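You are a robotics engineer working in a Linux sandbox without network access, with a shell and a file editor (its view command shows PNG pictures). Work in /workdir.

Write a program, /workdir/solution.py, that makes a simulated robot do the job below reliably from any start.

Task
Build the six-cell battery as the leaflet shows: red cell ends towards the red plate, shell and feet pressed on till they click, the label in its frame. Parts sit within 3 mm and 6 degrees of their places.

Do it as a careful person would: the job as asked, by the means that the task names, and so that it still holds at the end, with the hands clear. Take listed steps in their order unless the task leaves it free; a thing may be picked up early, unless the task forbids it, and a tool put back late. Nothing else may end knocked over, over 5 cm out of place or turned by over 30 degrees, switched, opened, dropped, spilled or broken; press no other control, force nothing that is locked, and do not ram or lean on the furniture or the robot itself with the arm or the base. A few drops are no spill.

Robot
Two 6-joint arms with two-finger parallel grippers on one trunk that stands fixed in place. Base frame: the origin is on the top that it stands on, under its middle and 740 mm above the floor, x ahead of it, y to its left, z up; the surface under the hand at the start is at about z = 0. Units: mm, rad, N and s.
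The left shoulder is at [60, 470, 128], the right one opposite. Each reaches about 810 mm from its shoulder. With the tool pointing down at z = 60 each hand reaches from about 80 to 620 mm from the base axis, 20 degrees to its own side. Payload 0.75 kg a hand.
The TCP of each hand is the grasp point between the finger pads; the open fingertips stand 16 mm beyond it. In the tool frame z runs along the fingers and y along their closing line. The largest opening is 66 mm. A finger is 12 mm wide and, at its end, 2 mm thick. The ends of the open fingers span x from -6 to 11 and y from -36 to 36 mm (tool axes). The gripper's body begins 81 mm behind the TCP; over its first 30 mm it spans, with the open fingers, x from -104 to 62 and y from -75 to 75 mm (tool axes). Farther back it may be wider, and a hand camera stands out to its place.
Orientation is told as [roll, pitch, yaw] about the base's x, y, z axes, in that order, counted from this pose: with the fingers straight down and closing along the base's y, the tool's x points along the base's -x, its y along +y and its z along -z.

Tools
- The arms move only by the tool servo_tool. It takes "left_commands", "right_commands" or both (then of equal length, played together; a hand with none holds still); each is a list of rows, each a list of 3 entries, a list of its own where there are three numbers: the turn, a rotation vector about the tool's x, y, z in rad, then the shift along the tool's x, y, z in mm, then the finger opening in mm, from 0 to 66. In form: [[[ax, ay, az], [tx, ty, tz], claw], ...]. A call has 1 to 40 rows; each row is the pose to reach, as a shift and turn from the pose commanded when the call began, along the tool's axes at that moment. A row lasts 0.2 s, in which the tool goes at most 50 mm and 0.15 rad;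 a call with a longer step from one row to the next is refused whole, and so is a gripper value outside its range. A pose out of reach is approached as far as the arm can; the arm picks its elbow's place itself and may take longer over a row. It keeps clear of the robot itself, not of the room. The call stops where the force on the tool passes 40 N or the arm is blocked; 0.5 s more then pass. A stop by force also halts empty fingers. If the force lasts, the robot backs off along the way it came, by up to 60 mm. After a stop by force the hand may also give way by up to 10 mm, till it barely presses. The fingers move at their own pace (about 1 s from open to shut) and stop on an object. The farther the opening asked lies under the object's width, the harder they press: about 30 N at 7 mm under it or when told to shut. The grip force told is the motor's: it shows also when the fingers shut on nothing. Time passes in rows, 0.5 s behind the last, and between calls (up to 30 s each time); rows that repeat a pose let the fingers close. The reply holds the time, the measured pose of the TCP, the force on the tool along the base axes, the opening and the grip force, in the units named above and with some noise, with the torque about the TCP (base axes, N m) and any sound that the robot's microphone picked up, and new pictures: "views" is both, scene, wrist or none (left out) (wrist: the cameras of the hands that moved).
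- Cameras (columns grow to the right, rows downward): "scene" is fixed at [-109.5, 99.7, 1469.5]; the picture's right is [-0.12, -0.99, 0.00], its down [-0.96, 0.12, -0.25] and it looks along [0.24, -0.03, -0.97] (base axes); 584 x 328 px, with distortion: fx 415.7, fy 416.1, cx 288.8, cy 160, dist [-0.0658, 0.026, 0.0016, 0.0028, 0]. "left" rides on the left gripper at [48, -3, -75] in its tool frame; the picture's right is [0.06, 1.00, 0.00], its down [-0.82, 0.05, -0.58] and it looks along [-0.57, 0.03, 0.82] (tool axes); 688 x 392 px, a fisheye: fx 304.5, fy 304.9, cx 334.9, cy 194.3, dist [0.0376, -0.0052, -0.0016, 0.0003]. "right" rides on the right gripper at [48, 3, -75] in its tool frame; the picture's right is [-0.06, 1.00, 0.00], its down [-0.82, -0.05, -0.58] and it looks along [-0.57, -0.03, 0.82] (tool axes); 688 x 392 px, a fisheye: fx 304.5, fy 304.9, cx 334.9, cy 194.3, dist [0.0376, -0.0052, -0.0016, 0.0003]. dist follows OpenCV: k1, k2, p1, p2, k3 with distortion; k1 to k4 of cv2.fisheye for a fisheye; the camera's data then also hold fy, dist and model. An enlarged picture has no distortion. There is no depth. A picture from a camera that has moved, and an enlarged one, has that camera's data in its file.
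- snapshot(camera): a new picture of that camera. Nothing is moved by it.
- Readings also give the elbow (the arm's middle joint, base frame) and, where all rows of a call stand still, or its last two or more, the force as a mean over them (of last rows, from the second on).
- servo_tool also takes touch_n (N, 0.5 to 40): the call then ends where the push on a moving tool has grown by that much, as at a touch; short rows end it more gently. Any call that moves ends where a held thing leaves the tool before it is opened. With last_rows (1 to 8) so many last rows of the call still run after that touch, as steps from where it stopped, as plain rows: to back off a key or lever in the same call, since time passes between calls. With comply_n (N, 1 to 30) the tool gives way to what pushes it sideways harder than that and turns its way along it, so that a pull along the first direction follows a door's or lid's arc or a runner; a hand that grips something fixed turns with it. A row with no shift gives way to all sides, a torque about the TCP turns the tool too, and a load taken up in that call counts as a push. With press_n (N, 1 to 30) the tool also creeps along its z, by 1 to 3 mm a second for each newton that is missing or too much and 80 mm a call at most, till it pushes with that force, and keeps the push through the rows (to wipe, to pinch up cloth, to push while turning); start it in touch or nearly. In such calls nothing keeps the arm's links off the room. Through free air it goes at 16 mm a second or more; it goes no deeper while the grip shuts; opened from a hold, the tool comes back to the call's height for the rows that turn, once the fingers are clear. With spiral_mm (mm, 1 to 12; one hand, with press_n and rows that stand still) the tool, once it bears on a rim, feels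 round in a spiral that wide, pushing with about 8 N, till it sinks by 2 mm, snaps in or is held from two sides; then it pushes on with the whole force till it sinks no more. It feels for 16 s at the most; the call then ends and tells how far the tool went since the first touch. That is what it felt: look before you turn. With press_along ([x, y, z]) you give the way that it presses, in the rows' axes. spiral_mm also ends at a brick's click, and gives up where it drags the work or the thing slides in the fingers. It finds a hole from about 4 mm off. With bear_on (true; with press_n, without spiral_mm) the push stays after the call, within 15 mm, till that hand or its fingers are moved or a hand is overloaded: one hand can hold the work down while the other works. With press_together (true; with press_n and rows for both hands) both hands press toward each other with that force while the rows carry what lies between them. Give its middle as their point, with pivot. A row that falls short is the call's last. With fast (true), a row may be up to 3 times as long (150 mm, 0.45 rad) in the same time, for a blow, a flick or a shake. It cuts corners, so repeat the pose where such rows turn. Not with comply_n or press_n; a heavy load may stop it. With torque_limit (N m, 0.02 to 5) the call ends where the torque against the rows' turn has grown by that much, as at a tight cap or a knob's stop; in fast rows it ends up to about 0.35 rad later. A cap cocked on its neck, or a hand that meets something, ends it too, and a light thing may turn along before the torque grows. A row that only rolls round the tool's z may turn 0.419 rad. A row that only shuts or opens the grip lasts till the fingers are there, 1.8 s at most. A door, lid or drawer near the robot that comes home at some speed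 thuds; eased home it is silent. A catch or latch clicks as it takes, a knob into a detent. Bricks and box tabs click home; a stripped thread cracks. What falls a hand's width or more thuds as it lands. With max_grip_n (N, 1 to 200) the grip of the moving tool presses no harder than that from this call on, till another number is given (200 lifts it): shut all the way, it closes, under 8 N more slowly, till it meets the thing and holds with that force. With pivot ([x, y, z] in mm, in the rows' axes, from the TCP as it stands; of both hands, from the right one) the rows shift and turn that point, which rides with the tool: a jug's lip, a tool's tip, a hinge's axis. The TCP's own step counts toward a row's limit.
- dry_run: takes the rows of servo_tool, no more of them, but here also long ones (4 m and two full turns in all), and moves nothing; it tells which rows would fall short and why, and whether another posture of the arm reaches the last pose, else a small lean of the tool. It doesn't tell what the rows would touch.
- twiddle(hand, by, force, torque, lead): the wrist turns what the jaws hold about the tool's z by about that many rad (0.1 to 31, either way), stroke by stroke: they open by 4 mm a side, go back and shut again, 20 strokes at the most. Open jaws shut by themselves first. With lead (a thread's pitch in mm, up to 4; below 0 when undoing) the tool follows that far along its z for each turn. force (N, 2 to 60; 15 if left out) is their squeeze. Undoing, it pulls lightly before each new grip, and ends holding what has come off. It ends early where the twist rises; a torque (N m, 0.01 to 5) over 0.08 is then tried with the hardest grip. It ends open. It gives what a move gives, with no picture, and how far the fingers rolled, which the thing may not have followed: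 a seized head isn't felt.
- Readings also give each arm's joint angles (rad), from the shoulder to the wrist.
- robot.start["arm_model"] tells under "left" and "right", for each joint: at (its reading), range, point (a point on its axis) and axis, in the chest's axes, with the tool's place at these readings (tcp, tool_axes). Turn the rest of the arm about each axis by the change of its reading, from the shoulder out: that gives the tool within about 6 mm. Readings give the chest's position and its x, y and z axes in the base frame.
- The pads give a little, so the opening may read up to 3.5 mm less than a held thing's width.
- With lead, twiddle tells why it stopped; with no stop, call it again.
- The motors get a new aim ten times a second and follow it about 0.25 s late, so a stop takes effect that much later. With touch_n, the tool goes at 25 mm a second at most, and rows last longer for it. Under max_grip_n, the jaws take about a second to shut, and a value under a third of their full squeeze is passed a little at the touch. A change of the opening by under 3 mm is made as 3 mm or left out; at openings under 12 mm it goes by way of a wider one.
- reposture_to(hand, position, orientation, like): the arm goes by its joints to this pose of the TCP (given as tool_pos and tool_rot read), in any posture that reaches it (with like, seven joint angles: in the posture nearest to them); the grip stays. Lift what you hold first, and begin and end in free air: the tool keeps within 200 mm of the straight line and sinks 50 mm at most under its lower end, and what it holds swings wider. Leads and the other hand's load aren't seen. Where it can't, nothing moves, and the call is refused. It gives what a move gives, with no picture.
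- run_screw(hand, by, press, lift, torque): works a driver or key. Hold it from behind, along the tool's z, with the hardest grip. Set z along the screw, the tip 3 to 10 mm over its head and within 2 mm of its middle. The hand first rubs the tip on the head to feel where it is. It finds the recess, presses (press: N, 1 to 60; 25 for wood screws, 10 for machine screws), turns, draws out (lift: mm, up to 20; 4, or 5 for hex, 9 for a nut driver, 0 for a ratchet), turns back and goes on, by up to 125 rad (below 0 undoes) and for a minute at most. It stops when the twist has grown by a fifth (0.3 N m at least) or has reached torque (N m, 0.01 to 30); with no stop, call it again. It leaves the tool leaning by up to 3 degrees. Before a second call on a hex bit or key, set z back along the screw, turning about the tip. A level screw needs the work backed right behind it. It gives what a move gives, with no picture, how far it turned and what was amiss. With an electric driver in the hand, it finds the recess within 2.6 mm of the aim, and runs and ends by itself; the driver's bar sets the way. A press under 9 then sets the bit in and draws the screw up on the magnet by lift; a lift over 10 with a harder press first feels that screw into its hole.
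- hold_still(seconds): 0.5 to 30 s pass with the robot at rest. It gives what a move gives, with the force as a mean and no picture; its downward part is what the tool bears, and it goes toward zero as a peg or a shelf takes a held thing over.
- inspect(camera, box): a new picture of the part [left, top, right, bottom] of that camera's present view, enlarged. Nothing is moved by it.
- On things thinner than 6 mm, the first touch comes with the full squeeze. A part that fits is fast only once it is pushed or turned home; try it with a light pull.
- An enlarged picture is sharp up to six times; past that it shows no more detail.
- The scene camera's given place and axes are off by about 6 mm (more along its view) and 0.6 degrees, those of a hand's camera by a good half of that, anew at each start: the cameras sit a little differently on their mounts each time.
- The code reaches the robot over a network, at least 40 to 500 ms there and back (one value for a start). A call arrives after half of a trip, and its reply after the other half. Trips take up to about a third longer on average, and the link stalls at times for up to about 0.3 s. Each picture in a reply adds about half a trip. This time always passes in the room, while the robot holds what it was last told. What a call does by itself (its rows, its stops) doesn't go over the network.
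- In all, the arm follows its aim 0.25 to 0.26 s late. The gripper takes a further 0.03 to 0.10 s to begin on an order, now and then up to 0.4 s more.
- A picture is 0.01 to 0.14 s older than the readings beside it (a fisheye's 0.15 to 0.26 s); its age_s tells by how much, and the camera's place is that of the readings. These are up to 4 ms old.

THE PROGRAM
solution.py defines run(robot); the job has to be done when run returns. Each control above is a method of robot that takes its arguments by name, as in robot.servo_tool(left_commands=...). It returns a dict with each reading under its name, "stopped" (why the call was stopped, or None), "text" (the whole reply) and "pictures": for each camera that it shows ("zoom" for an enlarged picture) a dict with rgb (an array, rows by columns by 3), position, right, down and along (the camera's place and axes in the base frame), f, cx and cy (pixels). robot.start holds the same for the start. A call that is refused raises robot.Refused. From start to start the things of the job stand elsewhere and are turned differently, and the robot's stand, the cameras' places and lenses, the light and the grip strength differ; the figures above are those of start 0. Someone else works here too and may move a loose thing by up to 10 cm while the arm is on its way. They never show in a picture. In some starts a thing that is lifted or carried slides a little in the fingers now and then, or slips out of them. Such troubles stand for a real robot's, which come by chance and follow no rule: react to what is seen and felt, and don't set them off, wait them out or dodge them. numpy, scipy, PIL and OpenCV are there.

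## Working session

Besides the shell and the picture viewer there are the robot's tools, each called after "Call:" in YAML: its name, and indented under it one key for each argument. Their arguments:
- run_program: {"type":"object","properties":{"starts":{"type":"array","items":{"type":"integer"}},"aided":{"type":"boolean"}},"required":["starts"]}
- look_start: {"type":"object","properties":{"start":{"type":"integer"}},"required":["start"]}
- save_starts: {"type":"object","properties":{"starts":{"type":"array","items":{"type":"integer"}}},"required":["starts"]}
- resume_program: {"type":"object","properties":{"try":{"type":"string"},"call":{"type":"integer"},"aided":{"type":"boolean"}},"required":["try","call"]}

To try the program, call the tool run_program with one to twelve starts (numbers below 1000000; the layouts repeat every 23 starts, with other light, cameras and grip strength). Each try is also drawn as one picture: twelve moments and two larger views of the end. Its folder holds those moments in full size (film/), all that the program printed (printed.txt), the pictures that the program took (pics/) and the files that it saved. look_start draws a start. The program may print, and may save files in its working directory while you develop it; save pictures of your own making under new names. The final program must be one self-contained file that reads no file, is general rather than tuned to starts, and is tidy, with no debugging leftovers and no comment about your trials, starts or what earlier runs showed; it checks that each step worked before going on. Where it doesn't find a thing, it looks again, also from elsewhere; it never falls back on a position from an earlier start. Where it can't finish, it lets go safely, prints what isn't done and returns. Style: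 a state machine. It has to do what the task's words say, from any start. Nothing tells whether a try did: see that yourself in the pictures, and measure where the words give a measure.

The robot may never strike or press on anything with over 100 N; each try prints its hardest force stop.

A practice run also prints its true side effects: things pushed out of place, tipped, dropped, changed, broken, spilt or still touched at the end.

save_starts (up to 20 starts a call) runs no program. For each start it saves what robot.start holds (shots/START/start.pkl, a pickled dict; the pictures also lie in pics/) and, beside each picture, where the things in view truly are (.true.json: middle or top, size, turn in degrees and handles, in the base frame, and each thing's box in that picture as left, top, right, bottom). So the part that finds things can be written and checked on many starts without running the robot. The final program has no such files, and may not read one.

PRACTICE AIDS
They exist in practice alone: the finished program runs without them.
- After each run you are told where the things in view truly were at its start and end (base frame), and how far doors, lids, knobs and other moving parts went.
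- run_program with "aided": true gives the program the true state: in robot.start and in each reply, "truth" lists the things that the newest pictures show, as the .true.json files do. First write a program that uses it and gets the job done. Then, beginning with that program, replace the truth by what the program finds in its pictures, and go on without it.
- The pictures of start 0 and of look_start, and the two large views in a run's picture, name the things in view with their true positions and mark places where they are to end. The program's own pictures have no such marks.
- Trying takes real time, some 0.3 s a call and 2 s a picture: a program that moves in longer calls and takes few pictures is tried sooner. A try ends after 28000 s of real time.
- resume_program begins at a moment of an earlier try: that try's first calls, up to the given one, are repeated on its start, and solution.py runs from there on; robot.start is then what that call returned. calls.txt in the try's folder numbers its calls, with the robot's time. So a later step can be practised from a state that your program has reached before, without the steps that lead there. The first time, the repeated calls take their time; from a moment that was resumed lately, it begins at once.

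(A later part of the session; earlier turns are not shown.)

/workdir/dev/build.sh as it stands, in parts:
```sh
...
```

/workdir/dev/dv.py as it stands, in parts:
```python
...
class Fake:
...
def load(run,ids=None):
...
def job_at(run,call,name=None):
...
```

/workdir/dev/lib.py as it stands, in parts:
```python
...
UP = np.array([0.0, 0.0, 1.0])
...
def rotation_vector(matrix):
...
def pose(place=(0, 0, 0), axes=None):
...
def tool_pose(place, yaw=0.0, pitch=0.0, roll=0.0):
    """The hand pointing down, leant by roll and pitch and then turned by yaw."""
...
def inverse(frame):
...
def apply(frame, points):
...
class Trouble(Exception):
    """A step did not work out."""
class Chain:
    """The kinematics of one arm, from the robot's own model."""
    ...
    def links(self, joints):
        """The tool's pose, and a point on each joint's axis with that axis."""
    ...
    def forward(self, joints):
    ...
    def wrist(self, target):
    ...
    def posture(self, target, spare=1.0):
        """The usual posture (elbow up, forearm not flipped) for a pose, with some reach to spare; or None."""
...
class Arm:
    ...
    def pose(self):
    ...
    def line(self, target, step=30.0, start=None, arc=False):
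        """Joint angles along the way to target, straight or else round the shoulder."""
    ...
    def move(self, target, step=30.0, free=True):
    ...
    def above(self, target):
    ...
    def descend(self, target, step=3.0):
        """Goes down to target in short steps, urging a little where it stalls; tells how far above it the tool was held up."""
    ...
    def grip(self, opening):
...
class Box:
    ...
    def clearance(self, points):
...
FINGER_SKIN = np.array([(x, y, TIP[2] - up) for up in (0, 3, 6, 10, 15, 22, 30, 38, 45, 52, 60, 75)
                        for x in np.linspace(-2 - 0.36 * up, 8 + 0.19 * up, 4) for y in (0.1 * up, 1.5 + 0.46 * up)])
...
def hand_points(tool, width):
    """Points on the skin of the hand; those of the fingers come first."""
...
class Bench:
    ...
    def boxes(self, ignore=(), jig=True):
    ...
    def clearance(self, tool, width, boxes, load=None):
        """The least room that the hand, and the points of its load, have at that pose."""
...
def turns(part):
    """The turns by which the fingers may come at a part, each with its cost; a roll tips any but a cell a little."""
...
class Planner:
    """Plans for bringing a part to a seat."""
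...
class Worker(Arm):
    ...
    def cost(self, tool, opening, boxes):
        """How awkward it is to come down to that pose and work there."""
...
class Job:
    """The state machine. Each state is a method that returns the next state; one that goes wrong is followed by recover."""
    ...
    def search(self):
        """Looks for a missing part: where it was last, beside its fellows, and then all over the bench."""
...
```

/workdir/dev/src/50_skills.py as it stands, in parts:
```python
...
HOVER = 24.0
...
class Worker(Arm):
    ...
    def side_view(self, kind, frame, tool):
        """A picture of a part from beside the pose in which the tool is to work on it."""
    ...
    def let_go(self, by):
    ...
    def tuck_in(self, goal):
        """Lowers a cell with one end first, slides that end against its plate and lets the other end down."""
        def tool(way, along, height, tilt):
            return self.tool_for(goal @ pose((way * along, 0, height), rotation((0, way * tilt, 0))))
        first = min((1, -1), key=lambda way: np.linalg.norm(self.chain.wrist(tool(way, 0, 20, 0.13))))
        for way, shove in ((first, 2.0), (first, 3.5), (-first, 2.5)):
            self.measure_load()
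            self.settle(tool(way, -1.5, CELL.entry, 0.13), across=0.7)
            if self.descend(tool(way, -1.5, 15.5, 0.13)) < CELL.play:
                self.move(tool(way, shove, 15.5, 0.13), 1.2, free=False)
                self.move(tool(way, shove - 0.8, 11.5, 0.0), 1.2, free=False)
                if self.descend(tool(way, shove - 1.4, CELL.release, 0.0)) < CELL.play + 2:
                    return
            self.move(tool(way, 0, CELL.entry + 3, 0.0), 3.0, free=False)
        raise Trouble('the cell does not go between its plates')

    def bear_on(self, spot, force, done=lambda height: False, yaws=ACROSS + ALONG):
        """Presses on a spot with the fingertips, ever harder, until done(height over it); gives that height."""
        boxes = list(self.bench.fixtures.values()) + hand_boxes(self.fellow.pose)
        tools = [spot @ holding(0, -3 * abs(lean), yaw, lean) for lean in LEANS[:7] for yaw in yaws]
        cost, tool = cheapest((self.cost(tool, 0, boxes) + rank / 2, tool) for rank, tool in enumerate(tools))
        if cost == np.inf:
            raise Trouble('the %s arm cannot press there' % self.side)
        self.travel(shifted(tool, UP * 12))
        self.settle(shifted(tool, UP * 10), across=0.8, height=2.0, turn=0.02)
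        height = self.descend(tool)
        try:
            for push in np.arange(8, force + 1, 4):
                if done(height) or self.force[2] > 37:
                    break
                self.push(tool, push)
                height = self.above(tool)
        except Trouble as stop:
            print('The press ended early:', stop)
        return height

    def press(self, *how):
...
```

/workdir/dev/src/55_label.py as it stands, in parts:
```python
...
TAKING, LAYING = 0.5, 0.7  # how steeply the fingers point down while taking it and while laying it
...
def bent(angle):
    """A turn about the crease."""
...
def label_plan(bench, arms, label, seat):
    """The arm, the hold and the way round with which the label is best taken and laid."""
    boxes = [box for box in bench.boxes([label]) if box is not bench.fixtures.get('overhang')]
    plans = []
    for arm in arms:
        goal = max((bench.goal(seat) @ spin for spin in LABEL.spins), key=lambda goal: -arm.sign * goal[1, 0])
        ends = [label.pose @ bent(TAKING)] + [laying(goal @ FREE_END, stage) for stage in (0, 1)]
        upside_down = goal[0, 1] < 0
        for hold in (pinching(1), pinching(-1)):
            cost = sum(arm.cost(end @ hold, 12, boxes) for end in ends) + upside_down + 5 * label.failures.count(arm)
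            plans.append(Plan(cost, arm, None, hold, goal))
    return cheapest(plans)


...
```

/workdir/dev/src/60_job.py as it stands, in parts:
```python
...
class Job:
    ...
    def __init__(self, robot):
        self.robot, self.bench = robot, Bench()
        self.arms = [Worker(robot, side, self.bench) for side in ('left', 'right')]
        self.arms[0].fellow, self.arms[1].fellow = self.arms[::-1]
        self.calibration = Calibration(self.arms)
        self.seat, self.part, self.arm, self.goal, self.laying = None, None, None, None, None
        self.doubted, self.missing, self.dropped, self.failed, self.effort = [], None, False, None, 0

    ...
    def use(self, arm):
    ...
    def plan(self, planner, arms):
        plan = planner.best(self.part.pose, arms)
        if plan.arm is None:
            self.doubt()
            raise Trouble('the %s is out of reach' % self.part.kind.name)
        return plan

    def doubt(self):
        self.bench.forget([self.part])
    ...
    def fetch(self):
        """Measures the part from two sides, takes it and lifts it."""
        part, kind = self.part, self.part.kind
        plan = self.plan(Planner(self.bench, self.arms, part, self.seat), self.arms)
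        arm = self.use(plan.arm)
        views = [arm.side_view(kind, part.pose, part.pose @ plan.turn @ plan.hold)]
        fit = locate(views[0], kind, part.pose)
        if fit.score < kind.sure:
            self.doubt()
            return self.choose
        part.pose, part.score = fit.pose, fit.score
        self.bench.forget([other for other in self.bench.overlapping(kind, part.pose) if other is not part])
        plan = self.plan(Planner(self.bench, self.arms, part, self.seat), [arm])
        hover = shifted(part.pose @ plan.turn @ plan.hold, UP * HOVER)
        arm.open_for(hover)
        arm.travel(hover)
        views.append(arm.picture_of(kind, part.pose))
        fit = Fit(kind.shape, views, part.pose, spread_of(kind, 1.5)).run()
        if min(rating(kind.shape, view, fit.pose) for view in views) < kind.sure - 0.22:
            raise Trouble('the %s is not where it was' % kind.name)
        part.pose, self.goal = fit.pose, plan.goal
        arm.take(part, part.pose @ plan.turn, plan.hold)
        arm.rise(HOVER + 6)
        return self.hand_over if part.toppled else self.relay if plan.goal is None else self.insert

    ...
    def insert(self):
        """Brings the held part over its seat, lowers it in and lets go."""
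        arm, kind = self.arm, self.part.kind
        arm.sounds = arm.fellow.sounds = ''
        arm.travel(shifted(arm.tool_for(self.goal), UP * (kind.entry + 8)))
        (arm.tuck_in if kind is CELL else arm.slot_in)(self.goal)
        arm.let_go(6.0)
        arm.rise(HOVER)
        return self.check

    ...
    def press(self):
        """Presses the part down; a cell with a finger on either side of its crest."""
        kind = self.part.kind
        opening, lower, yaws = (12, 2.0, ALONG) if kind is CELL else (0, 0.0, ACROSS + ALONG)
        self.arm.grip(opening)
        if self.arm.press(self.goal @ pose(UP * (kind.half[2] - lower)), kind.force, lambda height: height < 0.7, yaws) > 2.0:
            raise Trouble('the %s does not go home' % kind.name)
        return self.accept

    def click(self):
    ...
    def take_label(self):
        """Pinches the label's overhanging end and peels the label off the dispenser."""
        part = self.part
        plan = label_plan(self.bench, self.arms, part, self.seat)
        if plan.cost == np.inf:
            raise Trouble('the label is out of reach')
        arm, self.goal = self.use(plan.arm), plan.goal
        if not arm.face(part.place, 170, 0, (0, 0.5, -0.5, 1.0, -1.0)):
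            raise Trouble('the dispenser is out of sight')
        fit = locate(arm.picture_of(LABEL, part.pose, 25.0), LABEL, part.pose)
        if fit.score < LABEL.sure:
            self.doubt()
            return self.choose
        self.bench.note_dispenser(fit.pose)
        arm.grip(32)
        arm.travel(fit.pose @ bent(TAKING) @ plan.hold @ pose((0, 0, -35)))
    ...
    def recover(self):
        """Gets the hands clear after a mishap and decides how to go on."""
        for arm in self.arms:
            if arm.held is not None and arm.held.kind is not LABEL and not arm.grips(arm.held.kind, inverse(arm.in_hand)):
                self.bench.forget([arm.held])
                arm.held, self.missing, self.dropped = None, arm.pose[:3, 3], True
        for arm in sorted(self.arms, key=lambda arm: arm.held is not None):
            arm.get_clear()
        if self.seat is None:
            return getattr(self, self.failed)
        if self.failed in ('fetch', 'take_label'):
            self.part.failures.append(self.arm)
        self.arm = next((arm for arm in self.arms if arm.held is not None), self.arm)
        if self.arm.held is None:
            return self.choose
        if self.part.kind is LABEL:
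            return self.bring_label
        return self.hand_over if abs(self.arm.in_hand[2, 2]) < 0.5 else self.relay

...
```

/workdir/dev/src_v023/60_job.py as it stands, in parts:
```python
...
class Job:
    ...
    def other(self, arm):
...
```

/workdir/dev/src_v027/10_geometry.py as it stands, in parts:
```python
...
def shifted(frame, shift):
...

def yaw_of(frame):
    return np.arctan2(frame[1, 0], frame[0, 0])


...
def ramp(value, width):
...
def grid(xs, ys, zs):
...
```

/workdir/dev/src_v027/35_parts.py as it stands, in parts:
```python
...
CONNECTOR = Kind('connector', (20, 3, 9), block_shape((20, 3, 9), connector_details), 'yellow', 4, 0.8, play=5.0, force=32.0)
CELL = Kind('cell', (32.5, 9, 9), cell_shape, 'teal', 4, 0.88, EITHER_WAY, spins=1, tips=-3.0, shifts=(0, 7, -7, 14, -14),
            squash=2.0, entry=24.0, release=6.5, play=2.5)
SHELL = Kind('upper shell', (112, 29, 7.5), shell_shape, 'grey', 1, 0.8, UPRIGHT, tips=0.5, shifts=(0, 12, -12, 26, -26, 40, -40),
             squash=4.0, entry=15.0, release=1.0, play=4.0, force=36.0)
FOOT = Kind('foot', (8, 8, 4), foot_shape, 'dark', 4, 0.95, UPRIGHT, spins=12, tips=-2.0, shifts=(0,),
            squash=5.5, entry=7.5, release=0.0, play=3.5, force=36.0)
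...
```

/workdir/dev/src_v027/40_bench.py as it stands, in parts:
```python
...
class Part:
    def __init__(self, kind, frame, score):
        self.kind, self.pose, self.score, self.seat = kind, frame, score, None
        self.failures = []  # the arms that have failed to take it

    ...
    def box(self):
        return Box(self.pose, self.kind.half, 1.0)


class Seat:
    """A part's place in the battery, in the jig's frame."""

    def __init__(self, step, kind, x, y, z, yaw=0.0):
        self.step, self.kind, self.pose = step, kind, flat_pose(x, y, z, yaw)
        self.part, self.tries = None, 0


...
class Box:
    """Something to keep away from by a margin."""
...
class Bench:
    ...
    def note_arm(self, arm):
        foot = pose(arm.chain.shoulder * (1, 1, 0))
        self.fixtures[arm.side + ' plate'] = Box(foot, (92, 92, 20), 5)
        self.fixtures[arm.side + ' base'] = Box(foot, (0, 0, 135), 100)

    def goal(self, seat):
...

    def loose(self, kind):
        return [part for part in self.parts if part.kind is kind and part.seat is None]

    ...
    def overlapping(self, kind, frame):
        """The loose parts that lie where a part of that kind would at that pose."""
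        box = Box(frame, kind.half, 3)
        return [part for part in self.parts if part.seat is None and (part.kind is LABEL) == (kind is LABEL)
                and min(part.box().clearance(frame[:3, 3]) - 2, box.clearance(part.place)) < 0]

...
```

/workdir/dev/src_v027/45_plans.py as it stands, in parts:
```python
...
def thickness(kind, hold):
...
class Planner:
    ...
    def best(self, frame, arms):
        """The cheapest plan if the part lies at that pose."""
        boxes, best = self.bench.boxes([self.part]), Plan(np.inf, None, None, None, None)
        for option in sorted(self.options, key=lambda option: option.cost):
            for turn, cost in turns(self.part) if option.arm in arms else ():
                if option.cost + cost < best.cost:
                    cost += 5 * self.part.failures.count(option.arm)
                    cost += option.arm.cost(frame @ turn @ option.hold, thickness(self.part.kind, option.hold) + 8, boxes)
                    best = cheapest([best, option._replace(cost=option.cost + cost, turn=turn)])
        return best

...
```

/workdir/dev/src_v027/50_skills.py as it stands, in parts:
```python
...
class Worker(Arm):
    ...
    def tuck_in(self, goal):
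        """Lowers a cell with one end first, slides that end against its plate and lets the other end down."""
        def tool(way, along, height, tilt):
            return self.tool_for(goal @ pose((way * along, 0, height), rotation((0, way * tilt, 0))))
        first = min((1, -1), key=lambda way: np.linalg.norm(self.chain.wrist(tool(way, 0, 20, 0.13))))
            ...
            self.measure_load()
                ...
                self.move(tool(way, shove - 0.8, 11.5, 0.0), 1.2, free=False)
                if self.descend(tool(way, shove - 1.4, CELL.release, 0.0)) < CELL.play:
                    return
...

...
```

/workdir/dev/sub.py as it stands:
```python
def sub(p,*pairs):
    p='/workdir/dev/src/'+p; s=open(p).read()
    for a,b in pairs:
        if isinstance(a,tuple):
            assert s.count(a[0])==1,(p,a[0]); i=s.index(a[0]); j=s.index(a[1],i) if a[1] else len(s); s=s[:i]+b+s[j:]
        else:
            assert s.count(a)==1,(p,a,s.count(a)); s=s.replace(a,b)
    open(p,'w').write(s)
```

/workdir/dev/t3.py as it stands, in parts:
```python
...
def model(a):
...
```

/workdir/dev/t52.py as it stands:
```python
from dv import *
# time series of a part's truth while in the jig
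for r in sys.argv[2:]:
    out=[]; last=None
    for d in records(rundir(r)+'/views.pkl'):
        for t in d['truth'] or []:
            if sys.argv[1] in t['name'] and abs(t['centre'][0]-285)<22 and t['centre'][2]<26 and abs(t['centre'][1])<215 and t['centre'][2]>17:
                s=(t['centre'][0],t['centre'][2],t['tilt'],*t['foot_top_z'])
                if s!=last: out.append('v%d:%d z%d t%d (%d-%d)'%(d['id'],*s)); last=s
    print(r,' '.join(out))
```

```bash
cd /workdir/dev; cat > t53.py <<'E'
from dv import *
job=job_at('029_start26',543,'fetch'); part=job.part; arm=job.arms[0]; part.failures=[]
P=Planner(job.bench,job.arms,part,job.seat); boxes=job.bench.boxes([part])
rows=[]
for o in P.options:
    if o.arm is not arm: continue
    for turn,c in turns(part):
        T=part.pose@turn@o.hold; k=arm.cost(T,26,boxes)
        if k<np.inf: rows.append((o.cost+c+k,k,T,o))
rows.sort(key=lambda r:r[0]); print(len(rows))
for c,k,T,o in rows[:12]:
    w=arm.chain.wrist(T); pts=hand_points(T,26)
    print('%.1f %.1f'%(c,k),'z',T[:3,2],'x',T[:3,0],'wrist',w,'%.0f'%np.hypot(*w[:2]),'q',arm.chain.posture(T),'base %.0f'%job.bench.fixtures['left base'].clearance(pts).min(), 'relay' if o.goal is None else '')
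print(arm.chain.limits, arm.chain.points)
print('now',arm.joints, arm.pose)
E
python3 t53.py; grep -h "robot's body" ../runs/*/log.txt | cut -c1-200 | sort | uniq -c | sort -rn | head; grep -l "robot's body" ../runs/*/log.txt ../runs/*/printed.txt
```

```text
816
3.8 0.1 z [ 0.09  0.36 -0.93] x [0.71 0.63 0.31] wrist [ -13.94 -214.88   78.98] 215 q [ 1.64 -0.14  2.57 -0.08  1.08 -0.7 ] base 6 
4.1 0.2 z [-0.02  0.26 -0.97] x [0.72 0.67 0.17] wrist [  -0.66 -203.67   86.3 ] 204 q [ 1.58 -0.2   2.6   0.02  1.01 -0.81] base 6 
4.8 0.1 z [ 0.09  0.36 -0.93] x [0.71 0.63 0.31] wrist [ -18.91 -219.81   78.82] 221 q [ 1.66 -0.12  2.55 -0.07  1.08 -0.68] base 13 
5.0 0.1 z [ 0.18  0.43 -0.89] x [0.7  0.58 0.42] wrist [ -32.19 -230.48   69.61] 233 q [ 1.72 -0.05  2.52 -0.13  1.15 -0.61] base 16 
5.2 0.1 z [ 0.22  0.22 -0.95] x [0.67 0.67 0.32] wrist [ -47.51 -191.15   82.9 ] 197 q [ 1.82 -0.21  2.62 -0.19  1.01 -0.41] base 6 
5.3 0.1 z [ 0.3  0.3 -0.9] x [0.64 0.64 0.43] wrist [ -59.53 -203.08   73.5 ] 212 q [ 1.86 -0.13  2.59 -0.23  1.09 -0.35] base 10 
5.7 0.5 z [ 0.09  0.36 -0.93] x [-0.71 -0.63 -0.31] wrist [ -19.59 -220.98   80.53] 222 q [ 1.66 -0.12  2.54 -0.07  1.09  2.46] base 4 
5.7 1.2 z [ 0.18  0.43 -0.89] x [-0.7  -0.58 -0.42] wrist [ -28.   -227.     72.12] 229 q [ 1.7  -0.07  2.53 -0.13  1.15  2.52] base 2 
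5.8 0.1 z [ 0.09  0.36 -0.93] x [0.71 0.63 0.31] wrist [ -23.87 -224.74   78.67] 226 q [ 1.68 -0.1   2.53 -0.06  1.09 -0.67] base 19 
5.8 0.1 z [ 0.09  0.36 -0.93] x [0.71 0.63 0.31] wrist [ -13.94 -214.88   78.98] 215 q [ 1.64 -0.14  2.57 -0.08  1.08 -0.7 ] base 6 
6.0 0.5 z [ 0.18  0.43 -0.89] x [-0.7  -0.58 -0.42] wrist [ -32.97 -231.93   71.97] 234 q [ 1.72 -0.06  2.51 -0.12  1.16  2.53] base 9 
6.0 0.1 z [ 0.18  0.43 -0.89] x [0.7  0.58 0.42] wrist [ -37.16 -235.41   69.45] 238 q [ 1.73 -0.04  2.5  -0.12  1.15 -0.6 ] base 23 
[[-3.05  3.05]
 [-1.82  1.22]
 [ 0.03  3.11]
 [-3.05  3.05]
 [-1.83  2.2 ]
 [-3.05  3.05]] [[ 60.5  468.94  79.94]
 [ 60.5  468.94 127.94]
 [108.4  412.94 424.84]
 [236.1  263.64 462.44]
 [299.9  188.94 481.14]
 [299.3  189.84 376.44]]
now [ 1.65 -0.36  2.43 -0.07  1.42 -0.72] [[  0.71   0.69   0.09  63.9 ]
 [  0.63  -0.69   0.35 323.55]
 [  0.3   -0.19  -0.93  98.92]
 [  0.     0.     0.     1.  ]]
      1       #651 servo_tool: left hand out of reach, approached as far as the arm can: row 8 (row 8: the arm would meet the robot's body; short by 9.0 mm and 0.157 rad)
      1       #643 servo_tool: left hand out of reach, approached as far as the arm can: row 7 (row 7: the arm would meet the robot's body; short by 4.0 mm and 0.087 rad)
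      1       #635 servo_tool: left hand out of reach, approached as far as the arm can: row 7 (row 7: the arm would meet the robot's body; short by 3.0 mm and 0.087 rad)
      1       #627 servo_tool: left hand out of reach, approached as far as the arm can: row 7 (row 7: the arm would meet the robot's body; short by 4.0 mm and 0.07 rad)
      1       #619 servo_tool: left hand out of reach, approached as far as the arm can: row 7 (row 7: the arm would meet the robot's body; short by 4.0 mm and 0.07 rad)
      1       #611 servo_tool: left hand out of reach, approached as far as the arm can: row 7 (row 7: the arm would meet the robot's body; short by 4.0 mm and 0.087 rad)
      1       #603 servo_tool: left hand out of reach, approached as far as the arm can: row 7 (row 7: the arm would meet the robot's body; short by 6.0 mm and 0.105 rad)
      1       #597 servo_tool: left hand out of reach, approached as far as the arm can: row 13 (row 13: the arm would meet the robot's body; short by 8.0 mm and 0.017 rad)
      1       #591 servo_tool: left hand out of reach, approached as far as the arm can: row 14 (row 14: the arm would meet the robot's body; short by 21.0 mm and 0.052 rad) | left joints allow a turn about t
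      1       #589 servo_tool: left hand out of reach, approached as far as the arm can: row 7 (row 7: the arm would meet the robot's body; short by 3.0 mm and 0.052 rad)
../runs/020_start11/log.txt
../runs/029_start26/log.txt
```

```bash
cd /workdir/dev; cat > exp/e11.py <<'E'
def run(robot):
    job = Job(robot); arm = job.arms[0]
    for a in job.arms: a.move(a.parking)
    rnd = np.random.default_rng(1); out = []
    while len(out) < 260:
        trunk = len(out) >= 190
        centre = np.zeros(3) if trunk else arm.chain.shoulder * (1, 1, 0)
        az = rnd.uniform(0.2, 1.9) if trunk else rnd.uniform(-2.0, 0.4)
        z, yaw, pitch, roll = rnd.uniform(18, 130), rnd.uniform(-np.pi, np.pi), rnd.uniform(-.5, .5), rnd.uniform(-.3, .3)
        way = np.array([np.cos(az), np.sin(az), 0])
        T = [tool_pose(centre + way * r + UP * z, yaw, pitch, roll) for r in range(250, 30, -10)]
        J = [arm.chain.posture(t, 0.0) for t in T]
        n = next((k for k, j in enumerate(J) if j is None), len(J))
        if n < 6: continue
        T, J = T[:n], J[:n]
        try: lead = arm.line(T[0], 200.0)
        except Trouble: continue
        lead = lead[::max(1, len(lead) // 8)]
        origin = inverse(arm.model.forward(arm.command))
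        steps = [origin @ arm.model.forward(j) for j in lead + J]
        try: r = robot.dry_run(left_commands=[[rotation_vector(s[:3, :3]).tolist(), s[:3, 3].tolist(), 30.0] for s in steps][:40])
        except robot.Refused as e:
            print(str(e)[:80]); continue
        out.append((trunk, len(lead), np.array(J), r['text']))
    _pickle.dump(out, open('dry.pkl', 'wb'))
    print([l for l in out[0][3].split('\n') if not l.startswith(('left_', 'right_'))])
E
./build.sh d dev/exp/e11.py
```

```text
2312 solution.py
```

Call:
run_program:
  starts: [3]
  aided: true

```text
start 3: the program ran to its end; ended at 46 s after 264 calls; force stops 0; side effects: none; picture: runs/033_start3/film.png
truly, at the start (base frame, mm): round cell middle [153.0, -24.0, 9.0], turned -9.0 degrees; round cell middle [433.0, 48.0, 9.0], turned 94.0 degrees; round cell middle [296.0, 96.0, 9.0], turned 12.0 degrees; round cell middle [67.0, 334.0, 9.0], turned 44.0 degrees; round cell middle [104.0, 94.0, 9.0], turned 4.0 degrees; round cell middle [131.0, 220.0, 9.0], turned -138.0 degrees; black contact plate middle [394.0, 268.0, 15.0], turned -78.0 degrees; white contact plate middle [374.0, 366.0, 15.0], turned -78.0 degrees; white contact plate middle [405.0, 219.0, 15.0], turned -78.0 degrees; red contact plate middle [384.0, 317.0, 15.0], turned -78.0 degrees; green protection board middle [281.0, -526.0, 13.0], turned -126.0 degrees; yellow connector middle [189.0, -162.0, 9.0], turned 71.0 degrees; rating label middle [413.0, -74.0, 75.0], turned -105.0 degrees; upper shell middle [410.0, -318.0, 16.0], turned -100.0 degrees; rubber foot middle [295.0, -238.0, 10.0], turned -91.0 degrees; rubber foot middle [250.0, -286.0, 10.0], turned 81.0 degrees
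truly, at the end (base frame, mm): round cell middle [153.0, -24.0, 9.0], turned -9.0 degrees; round cell middle [433.0, 48.0, 9.0], turned 94.0 degrees; round cell middle [296.0, 96.0, 9.0], turned 12.0 degrees; round cell middle [104.0, 94.0, 9.0], turned 4.0 degrees; round cell middle [131.0, 220.0, 9.0], turned -138.0 degrees; black contact plate middle [394.0, 268.0, 15.0], turned -78.0 degrees; white contact plate middle [374.0, 366.0, 15.0], turned -78.0 degrees; white contact plate middle [405.0, 219.0, 15.0], turned -78.0 degrees; red contact plate middle [384.0, 317.0, 15.0], turned -78.0 degrees; green protection board middle [281.0, -526.0, 13.0], turned -126.0 degrees; yellow connector middle [189.0, -162.0, 9.0], turned 71.0 degrees; rating label middle [413.0, -74.0, 75.0], turned -105.0 degrees; upper shell middle [410.0, -318.0, 16.0], turned -100.0 degrees; rubber foot middle [295.0, -238.0, 10.0], turned -91.0 degrees; rubber foot middle [250.0, -286.0, 10.0], turned 81.0 degrees; parts board middle [338.0, -366.0, 6.0], turned -81.0 degrees
["left hand would fall short: row 26, 27, 28, 29, 30 (row 26: the arm would meet the robot's body; short by 10.0 mm and 0.0 rad; no clear posture reaches the last pose from here)"]
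```

```bash
cd /workdir/dev; cat > t54.py <<'E'
from dv import *
import re
out=pickle.load(open('/workdir/runs/033_start3/dry.pkl','rb')); ch=Chain(Fake(3).start,'left')
def seg(p,a,b):
    t=np.clip((p-a)@(b-a)/((b-a)@(b-a)),0,1); return np.linalg.norm(p-a-t[:,None]*(b-a),axis=1)
D=[]
for trunk,nl,J,text in out:
    m=re.search(r'fall short: row ([\d, ]+) \(row (\d+): ([^;]+); short by ([\d.]+)',text)
    rows=[int(x)-nl-1 for x in m.group(1).split(',')] if m else []
    if m and (min(rows)<=0 or 'body' not in m.group(3)): continue
    k=min(rows) if rows else len(J)
    D.append((trunk,J[k-1],J[k] if rows else None))
def feats(j):
    tool,pts,_=ch.links(j); P=hand_points(tool,30); base=pts[1]*(1,1,0); nf=2*len(FINGER_SKIN)
    fore=np.linspace(pts[2],pts[4],9)
    return [seg(P[:nf],base,base+135*UP).min(),seg(P[nf:],base,base+135*UP).min(),seg(P[:nf],pts[1],pts[2]).min(),seg(P[nf:],pts[1],pts[2]).min(),seg(P,0*UP,600*UP).min(),seg(fore,0*UP,600*UP).min()]
if __name__=='__main__':
  for tr in (False,True):
    bad=np.array([feats(b) for t,g,b in D if t==tr and b is not None]); good=np.array([feats(g) for t,g,b in D if t==tr])
    print('trunk' if tr else 'base',len(bad),len(good))
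    print(' bad pct',np.percentile(bad,[0,10,50,90,97,100],axis=0).round(0).T.tolist())
    print(' good min',np.percentile(good,[0,10],axis=0).round(0).T.tolist())
    if not tr:
        for b in bad[np.minimum(bad[:,0],bad[:,1])>97]: print('   ',b[:4].round(0))
    else:
        for b in bad[bad[:,4]>38]: print('   ',b.round(0))
E
python3 t54.py | head -70
```

```text
base 111 163
 bad pct [[51.0, 64.0, 106.0, 118.0, 122.0, 143.0], [26.0, 64.0, 83.0, 104.0, 111.0, 118.0], [54.0, 66.0, 110.0, 124.0, 134.0, 155.0], [29.0, 63.0, 83.0, 101.0, 109.0, 113.0], [179.0, 223.0, 316.0, 441.0, 475.0, 506.0], [262.0, 299.0, 400.0, 472.0, 474.0, 476.0]]
 good min [[55.0, 71.0], [32.0, 65.0], [58.0, 73.0], [34.0, 63.0], [169.0, 216.0], [252.0, 298.0]]
    [108. 100. 109. 100.]
    [106. 100. 127.  99.]
    [104.  98. 105.  93.]
    [108. 116. 113. 111.]
    [122. 111. 132. 113.]
    [118. 101. 118.  98.]
    [107. 109. 107. 104.]
    [115. 103. 116. 101.]
    [114. 107. 114. 101.]
    [143. 105. 155. 107.]
    [114. 117. 123. 112.]
    [121. 109. 121. 108.]
    [114. 104. 115. 104.]
    [118. 100. 122. 100.]
    [121. 100. 121. 100.]
    [119. 109. 125. 110.]
    [114.  97. 115.  97.]
    [116. 100. 117. 100.]
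    [105.  97. 119.  96.]
    [113.  99. 115.  99.]
    [114. 118. 115.  76.]
    [112. 107. 119. 104.]
    [119. 102. 119.  98.]
    [114.  97. 117.  98.]
    [104.  98. 106. 100.]
trunk 49 53
 bad pct [[313.0, 331.0, 364.0, 403.0, 415.0, 422.0], [288.0, 303.0, 329.0, 380.0, 392.0, 397.0], [248.0, 287.0, 315.0, 345.0, 359.0, 370.0], [159.0, 236.0, 242.0, 253.0, 255.0, 261.0], [2.0, 6.0, 11.0, 26.0, 35.0, 41.0], [32.0, 50.0, 93.0, 137.0, 142.0, 144.0]]
 good min [[303.0, 323.0], [275.0, 293.0], [251.0, 287.0], [161.0, 233.0], [2.0, 6.0], [37.0, 56.0]]
    [402. 383. 282. 242.  41. 137.]
```

```bash
cd /workdir/dev; cat > t55.py <<'E'
from t54 import *
S=[16,0,-30,-60,-90,-120,-160,-200]
def f(j):
    tool,pts,_=ch.links(j); P=apply(tool,[(0,0,s) for s in S]); base=pts[1]*(1,1,0)
    return np.r_[seg(P,base,base+128*UP),seg(P,pts[1],pts[2]),seg(P,0*UP,600*UP)]
for tr in (False,True):
    good=np.array([f(g) for t,g,b in D if t==tr]); bad=np.array([f(b) for t,g,b in D if t==tr and b is not None])
    lo=good.min(0); print('good min',lo.round(0).reshape(3,-1).tolist()); print('good 5%',np.percentile(good,5,axis=0).round(0).reshape(3,-1).tolist())
    print('bad max',bad.max(0).round(0).reshape(3,-1).tolist())
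    print('explained',(bad<lo).any(1).mean(), (bad<lo).mean(0).round(2).reshape(3,-1).tolist())
job=job_at('029_start26',543,'fetch'); print(f(job.arms[0].joints).round(0).reshape(3,-1))
for c in (549,557): job=job_at('029_start26',c,'recover'); print(f(job.arms[0].joints).round(0).reshape(3,-1)[:2], np.round(feats(job.arms[0].joints)))
E
python3 t55.py
```

```text
good min [[75.0, 80.0, 87.0, 103.0, 123.0, 136.0, 140.0, 149.0], [76.0, 80.0, 87.0, 103.0, 123.0, 136.0, 140.0, 143.0], [280.0, 286.0, 283.0, 280.0, 278.0, 277.0, 268.0, 252.0]]
good 5% [[88.0, 90.0, 98.0, 112.0, 129.0, 144.0, 155.0, 169.0], [91.0, 90.0, 98.0, 112.0, 129.0, 144.0, 154.0, 161.0], [310.0, 310.0, 310.0, 307.0, 301.0, 296.0, 287.0, 279.0]]
bad max [[215.0, 210.0, 201.0, 193.0, 185.0, 201.0, 228.0, 262.0], [243.0, 232.0, 213.0, 197.0, 185.0, 196.0, 212.0, 234.0], [576.0, 569.0, 576.0, 587.0, 598.0, 609.0, 624.0, 639.0]]
explained 0.11711711711711711 [[0.02, 0.05, 0.03, 0.02, 0.05, 0.04, 0.02, 0.01], [0.02, 0.03, 0.03, 0.02, 0.05, 0.04, 0.03, 0.01], [0.0, 0.0, 0.0, 0.0, 0.0, 0.0, 0.0, 0.0]]
good min [[312.0, 319.0, 333.0, 342.0, 346.0, 351.0, 354.0, 356.0], [293.0, 293.0, 293.0, 287.0, 284.0, 284.0, 290.0, 285.0], [33.0, 40.0, 38.0, 37.0, 37.0, 38.0, 40.0, 37.0]]
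good 5% [[354.0, 356.0, 356.0, 357.0, 361.0, 360.0, 363.0, 369.0], [332.0, 329.0, 324.0, 318.0, 313.0, 309.0, 302.0, 290.0], [44.0, 46.0, 51.0, 51.0, 51.0, 53.0, 54.0, 49.0]]
bad max [[464.0, 458.0, 464.0, 471.0, 478.0, 488.0, 515.0, 543.0], [451.0, 439.0, 418.0, 397.0, 376.0, 355.0, 326.0, 300.0], [177.0, 170.0, 156.0, 143.0, 130.0, 130.0, 131.0, 145.0]]
explained 0.08163265306122448 [[0.0, 0.0, 0.0, 0.0, 0.0, 0.0, 0.0, 0.0], [0.0, 0.0, 0.02, 0.02, 0.02, 0.02, 0.02, 0.0], [0.0, 0.02, 0.02, 0.02, 0.0, 0.0, 0.02, 0.02]]
[[139. 145. 155. 167. 184. 203. 233. 265.]
 [146. 148. 155. 167. 182. 197. 216. 236.]
 [337. 331. 321. 310. 300. 289. 275. 261.]]
[[140. 145. 155. 166. 180. 197. 225. 256.]
 [153. 153. 157. 166. 179. 193. 211. 230.]] [123. 118. 123. 117. 171. 260.]
[[139. 144. 154. 165. 179. 197. 225. 256.]
 [151. 151. 155. 165. 179. 192. 211. 230.]] [122. 117. 122. 116. 172. 261.]
```

```bash
cd /workdir/dev; cat > t55.py <<'E'
from t54 import *
G={'fingers':np.vstack([(FINGER_SKIN+(0,15,0)),(FINGER_SKIN+(0,15,0))*(1,-1,1)]),'rail':HAND_SKIN[:54],'cam':HAND_SKIN[54:66],'dummy':HAND_SKIN[66:84],'wrist':HAND_SKIN[84:]}
def f(j):
    tool,pts,_=ch.links(j); base=pts[1]*(1,1,0)
    return [seg(apply(tool,P),base,base+135*UP).min() for P in G.values()]+[seg(apply(tool,P),pts[1],pts[2]).min() for P in G.values()]+[tool[2,3]]
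good=np.array([f(g) for t,g,b in D if not t]); bad=np.array([f(b) for t,g,b in D if not t and b is not None])
print(list(G)); print('good min',good.min(0).round(0),'5%',np.percentile(good,5,axis=0).round(0))
for b in bad[np.argsort(-bad[:,:5].min(1))][:22]: print(b.round(0))
print('good')
for b in good[np.argsort(good[:,1])][:10]: print(b.round(0))
E
python3 t55.py
```

```text
['fingers', 'rail', 'cam', 'dummy', 'wrist']
good min [55. 44. 59. 32. 91. 58. 46. 62. 34. 93. 19.] 5% [ 65.  65.  75.  73. 111.  65.  66.  75.  65. 111.  23.]
[114. 124. 187. 118. 200. 115. 121. 187.  76. 175.  93.]
[114. 143. 117. 226. 206. 123. 142. 112. 226. 184.  90.]
[122. 115. 111. 214. 160. 132. 121. 113. 221. 151.  20.]
[119. 110. 109. 211. 154. 125. 112. 110. 214. 145.  26.]
[121. 109. 131. 208. 188. 121. 108. 130. 208. 166.  62.]
[108. 120. 116. 210. 194. 113. 117. 111. 210. 168.  79.]
[112. 132. 107. 217. 193. 119. 133. 104. 218. 175.  90.]
[107. 109. 113. 201. 188. 107. 104. 112. 202. 163.  89.]
[114. 107. 138. 196. 197. 114. 101. 134. 196. 170.  78.]
[143. 105. 169. 152. 136. 155. 107. 169. 153. 133.  28.]
[114. 104. 115. 205. 172. 115. 104. 115. 205. 156.  48.]
[115. 103. 132. 198. 188. 116. 101. 132. 199. 166.  85.]
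[119. 102. 177. 153. 192. 119.  98. 178. 145. 169.  58.]
[118. 101. 151. 175. 190. 118.  98. 151. 175. 169.  68.]
[116. 100. 153. 165. 193. 117. 100. 155. 165. 177.  86.]
[106. 131. 100. 218. 182. 127. 131.  99. 219. 163.  49.]
[121. 100. 153. 171. 181. 121. 100. 154. 170. 170.  58.]
[108. 100. 112. 199. 176. 109. 100. 113. 200. 157.  78.]
[118. 100. 133. 201. 167. 122. 100. 134. 202. 154.  21.]
[113. 110.  99. 207. 163. 115. 110.  99. 208. 151.  57.]
[104.  98. 104. 196. 171. 106. 100. 105. 198. 154.  94.]
[104.  98. 175. 112. 180. 105.  95. 175.  93. 159.  75.]
good
[ 61.  44.  91. 135. 137.  64.  46.  93. 137. 122. 110.]
[ 61.  45. 128.  93. 138.  64.  46. 131.  97. 132. 103.]
[ 56.  55.  90. 129. 150.  59.  52.  93. 123. 141. 115.]
[ 74.  60. 145. 100. 149.  77.  63. 147. 100. 137. 110.]
[ 65.  60. 128. 105. 155.  68.  56. 131. 104. 139. 112.]
[ 82.  63. 103. 163. 149.  84.  67. 106. 165. 136. 116.]
[ 61.  64.  90. 146. 156.  63.  56.  94. 146. 145. 113.]
[ 60.  65. 128.  99. 156.  63.  58. 131.  94. 138. 117.]
[ 93.  65.  93. 167. 111.  94.  68.  95. 169. 111.  77.]
[ 90.  65. 128. 132. 148.  91.  68. 131. 133. 140. 100.]
```

```bash
cd /workdir/dev; cat > /tmp/e.py <<'E'
import sys; sys.path.insert(0,'/workdir/dev')
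from sub import sub
sub('10_geometry.py',('''def yaw_of(frame):''','''def angle_between(frame, other):
    return np.arccos(np.clip((np.sum(frame[:3, :3] * other[:3, :3]) - 1) / 2, -1, 1))


def yaw_of(frame):'''))
sub('35_parts.py',('entry=24.0, release=6.5, play=2.5)','entry=24.0, release=8.5, play=3.0)'))
sub('40_bench.py',
("self.failures = []  # the arms that have failed to take it","self.failures = []  # the arms that have failed to take it, each with its tool's pose"),
('''        return Box(self.pose, self.kind.half, 1.0)
''','''        return Box(self.pose, self.kind.half, 1.0)

    def wariness(self, arm, tool):
        """The cost of taking it in a way that is like one that has failed."""
        return sum(4 + 10 * ramp(0.3 - angle_between(tool, tried), 0.3) for other, tried in self.failures if other is arm)
'''),
("(0, 0, 135), 100)","(0, 0, 135), 118)"),
('''    def loose(self, kind):''','''    def seated(self, seat, frame):
        """The pose of its seat, if a part at that pose lies in it; else None."""
        ends = grid((-seat.kind.half[0], seat.kind.half[0]), (0,), (0,) if seat.kind is CELL else (0, seat.kind.half[2]))
        goals = (self.goal(seat) @ spin for spin in seat.kind.spins)
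        return next((goal for goal in goals if np.abs(apply(goal, ends) - apply(frame, ends)).max() < 2.8), None)

    def loose(self, kind):'''))
sub('45_plans.py',
('''                    cost += 5 * self.part.failures.count(option.arm)
                    cost += option.arm.cost(frame @ turn @ option.hold, thickness(self.part.kind, option.hold) + 8, boxes)
''','''                    tool = frame @ turn @ option.hold
                    cost += self.part.wariness(option.arm, tool)
                    cost += option.arm.cost(tool, thickness(self.part.kind, option.hold) + 8, boxes)
'''))
sub('55_label.py',("5 * label.failures.count(arm)","label.wariness(arm, ends[0] @ hold)"))
sub('50_skills.py',
('CELL.release, 0.0)) < CELL.play + 2:','CELL.release, 0.0)) < CELL.play:'),
('''        height = self.descend(tool)
        try:
            for push in np.arange(8, force + 1, 4):
                if done(height) or self.force[2] > 37:
                    break
                self.push(tool, push)
                height = self.above(tool)
''','''        height, aim = self.descend(tool), tool
        try:
            for push in np.arange(8, force + 1, 4):
                if done(height) or self.force[2] > 37:
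                    break
                self.push(aim, push)
                drift, height = (self.pose - tool)[:3, 3] * (1, 1, 0), self.above(tool)
                aim = shifted(aim, -0.6 * drift.clip(-1.5, 1.5))
'''))
sub('60_job.py',
('''        self.seat, self.part, self.arm, self.goal, self.laying = None, None, None, None, None
''','''        self.seat, self.part, self.arm, self.grasp, self.goal, self.laying = None, None, None, None, None, None
'''),
('''            raise Trouble('the %s is out of reach' % self.part.kind.name)
        return plan
''','''            raise Trouble('the %s is out of reach' % self.part.kind.name)
        self.grasp = self.part.pose @ plan.turn @ plan.hold
        return plan
'''),
("views = [arm.side_view(kind, part.pose, part.pose @ plan.turn @ plan.hold)]","views = [arm.side_view(kind, part.pose, self.grasp)]"),
("hover = shifted(part.pose @ plan.turn @ plan.hold, UP * HOVER)","hover = shifted(self.grasp, UP * HOVER)"),
('''        part.pose, self.goal = fit.pose, plan.goal
''','''        part.pose, self.goal = fit.pose, self.bench.seated(self.seat, fit.pose)
        if self.goal is not None and kind not in (SHELL, FOOT):
            return self.accept if self.seat.pressed else self.press
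        self.goal = plan.goal
'''),
('''        self.arm.grip(opening)
        if self.arm.press(self.goal @ pose(UP * (kind.half[2] - lower)), kind.force, lambda height: height < 0.7, yaws) > 2.0:
            raise Trouble('the %s does not go home' % kind.name)
        return self.accept
''','''        top, self.seat.pressed = self.goal @ pose(UP * (kind.half[2] - lower)), True
        self.arm.grip(opening)
        heights = [self.arm.press(top, kind.force, lambda height: height < 0.7, yaws)]
        if kind is CONNECTOR:
            heights = [self.arm.press(top @ pose((along, 0, -1)), 20.0) - 1 for along in (-12, 12)]
        if max(heights) > 2.0:
            raise Trouble('the %s does not go home' % kind.name)
        return self.accept
'''),
('"""Presses the part down; a cell with a finger on either side of its crest."""','"""Presses the part down: a cell with a finger on either side of its crest, the tight connector also on its ends."""'),
('''        arm.let_go(6.0)
''','''        arm.let_go(4.0 if kind is CELL else 6.0)
'''),
('''        arm, self.goal = self.use(plan.arm), plan.goal
''','''        arm, self.grasp, self.goal = self.use(plan.arm), part.pose @ bent(TAKING) @ plan.hold, plan.goal
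'''),
('''        if self.failed in ('fetch', 'take_label'):
            self.part.failures.append(self.arm)''','''        if self.failed in ('fetch', 'take_label') and self.grasp is not None:
            self.part.failures.append((self.arm, self.grasp))'''))
sub('40_bench.py',("self.part, self.tries = None, 0","self.part, self.pressed = None, False"))
E
python3 /tmp/e.py; grep -n "tries" src/*.py | grep -v settle; ./build.sh d; python3 t53.py | head -8 | cut -c1-170; grep -n "search" -A3 ../runs/029_start2[58]/log.txt | cut -c1-330 | head -30
```

```text
src/20_arm.py:258:        for attempt in range(tries):
2308 solution.py
816
5.5 0.1 z [ 0.22  0.22 -0.95] x [0.67 0.67 0.32] wrist [ -52.48 -196.08   82.75] 203 q [ 1.84 -0.19  2.6  -0.19  1.01 -0.4 ] base 12 
5.7 0.2 z [-0.02  0.26 -0.97] x [0.72 0.67 0.17] wrist [  -0.66 -203.67   86.3 ] 204 q [ 1.58 -0.2   2.6   0.02  1.01 -0.81] base 6 
6.0 0.1 z [ 0.22  0.22 -0.95] x [0.67 0.67 0.32] wrist [ -47.51 -191.15   82.9 ] 197 q [ 1.82 -0.21  2.62 -0.19  1.01 -0.41] base 6 
6.6 1.2 z [-0.15  0.39 -0.91] x [0.74 0.65 0.16] wrist [  37.82 -222.15   74.15] 225 q [ 1.41 -0.09  2.54  0.09  1.12 -1.04] base 6 
6.6 0.1 z [ 0.3  0.3 -0.9] x [0.64 0.64 0.43] wrist [ -69.46 -212.95   73.2 ] 224 q [ 1.89 -0.09  2.54 -0.22  1.09 -0.33] base 21 
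6.7 0.1 z [ 0.09  0.36 -0.93] x [0.71 0.63 0.31] wrist [ -13.94 -214.88   78.98] 215 q [ 1.64 -0.14  2.57 -0.08  1.08 -0.7 ] base 6 
7.0 1.4 z [-0.26  0.29 -0.92] x [0.71 0.7  0.02] wrist [  51.37 -209.93   76.65] 216 q [ 1.34 -0.13  2.57  0.21  1.07 -1.15] base 5 
../runs/029_start25/log.txt:30:#136 t270 cpu27 search white plate [-35. -4.]
../runs/029_start25/log.txt-31-    parts label 1.26 (435 -19), red plate 0.89 (382 318), board 0.54 (129 54), connector 0.97 (220 -286), cell 1.00 (39 161), cell 1.07 (251 184), cell 1.03 (281 471), cell 1.12 (324 446), cell 0.81 (-4 232), cell 1.17 (368 69), upper shell 1.04 (490 -205), foot 1.21 (158 -242), foot 1.20 (384 -373
../runs/029_start25/log.txt-32-#142 t284 cpu28 fetch white plate [-35. -4.]
../runs/029_start25/log.txt-33-    plan left 0.1 at [385.5 367.4 13.5] hold [0. 0. 2.5] lean 0.00 roll 0.00 
--
../runs/029_start25/log.txt:53:#183 t350 cpu31 search white plate [35. -4.]
../runs/029_start25/log.txt-54-    parts label 1.26 (435 -19), red plate 0.89 (382 318), board 0.54 (129 54), connector 0.97 (220 -286), cell 1.00 (39 161), cell 1.07 (251 184), cell 1.03 (281 471), cell 1.12 (324 446), cell 0.81 (-4 232), cell 1.17 (368 69), upper shell 1.04 (490 -205), foot 1.21 (158 -242), foot 1.20 (384 -373
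../runs/029_start25/log.txt-55-#189 t364 cpu32 fetch white plate [35. -4.]
../runs/029_start25/log.txt-56-    plan left 0.8 at [373.6 216.4 12.4] hold [0. 0. 2.5] lean 0.00 roll 0.00 
--
../runs/029_start28/log.txt:30:#131 t327 cpu25 search white plate [-35. -4.]
../runs/029_start28/log.txt-31-    parts label 1.21 (463 -137), red plate 0.96 (367 185), red plate 0.75 (369 178) T, red plate 0.82 (368 193) T, board 0.70 (212 -327), connector 0.90 (345 -304), cell 0.97 (102 150), cell 1.04 (214 227), cell 1.09 (370 -49), cell 1.20 (380 333), cell 1.18 (451 202), cell 1.08 (277 361), upper sh
../runs/029_start28/log.txt-32-#137 t344 cpu27 fetch white plate [-35. -4.]
../runs/029_start28/log.txt-33-    plan left 3.1 at [371.5 236.5 12.4] hold [0. 0. 2.5] lean 0.00 roll 0.00 
```

```bash
cd /workdir/dev; cat > /tmp/e.py <<'E'
import sys; sys.path.insert(0,'/workdir/dev')
from sub import sub
sub('40_bench.py',
('''                and min(part.box().clearance(frame[:3, 3]) - 2, box.clearance(part.place)) < 0]''',
'''                and (min(part.box().clearance(frame[:3, 3]) - 2, box.clearance(part.place)) < 0
                     or part.kind is kind and np.linalg.norm((part.place - frame[:3, 3])[:2]) < 13)]'''))
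E
python3 /tmp/e.py; ./build.sh d
```

```text
2309 solution.py
```

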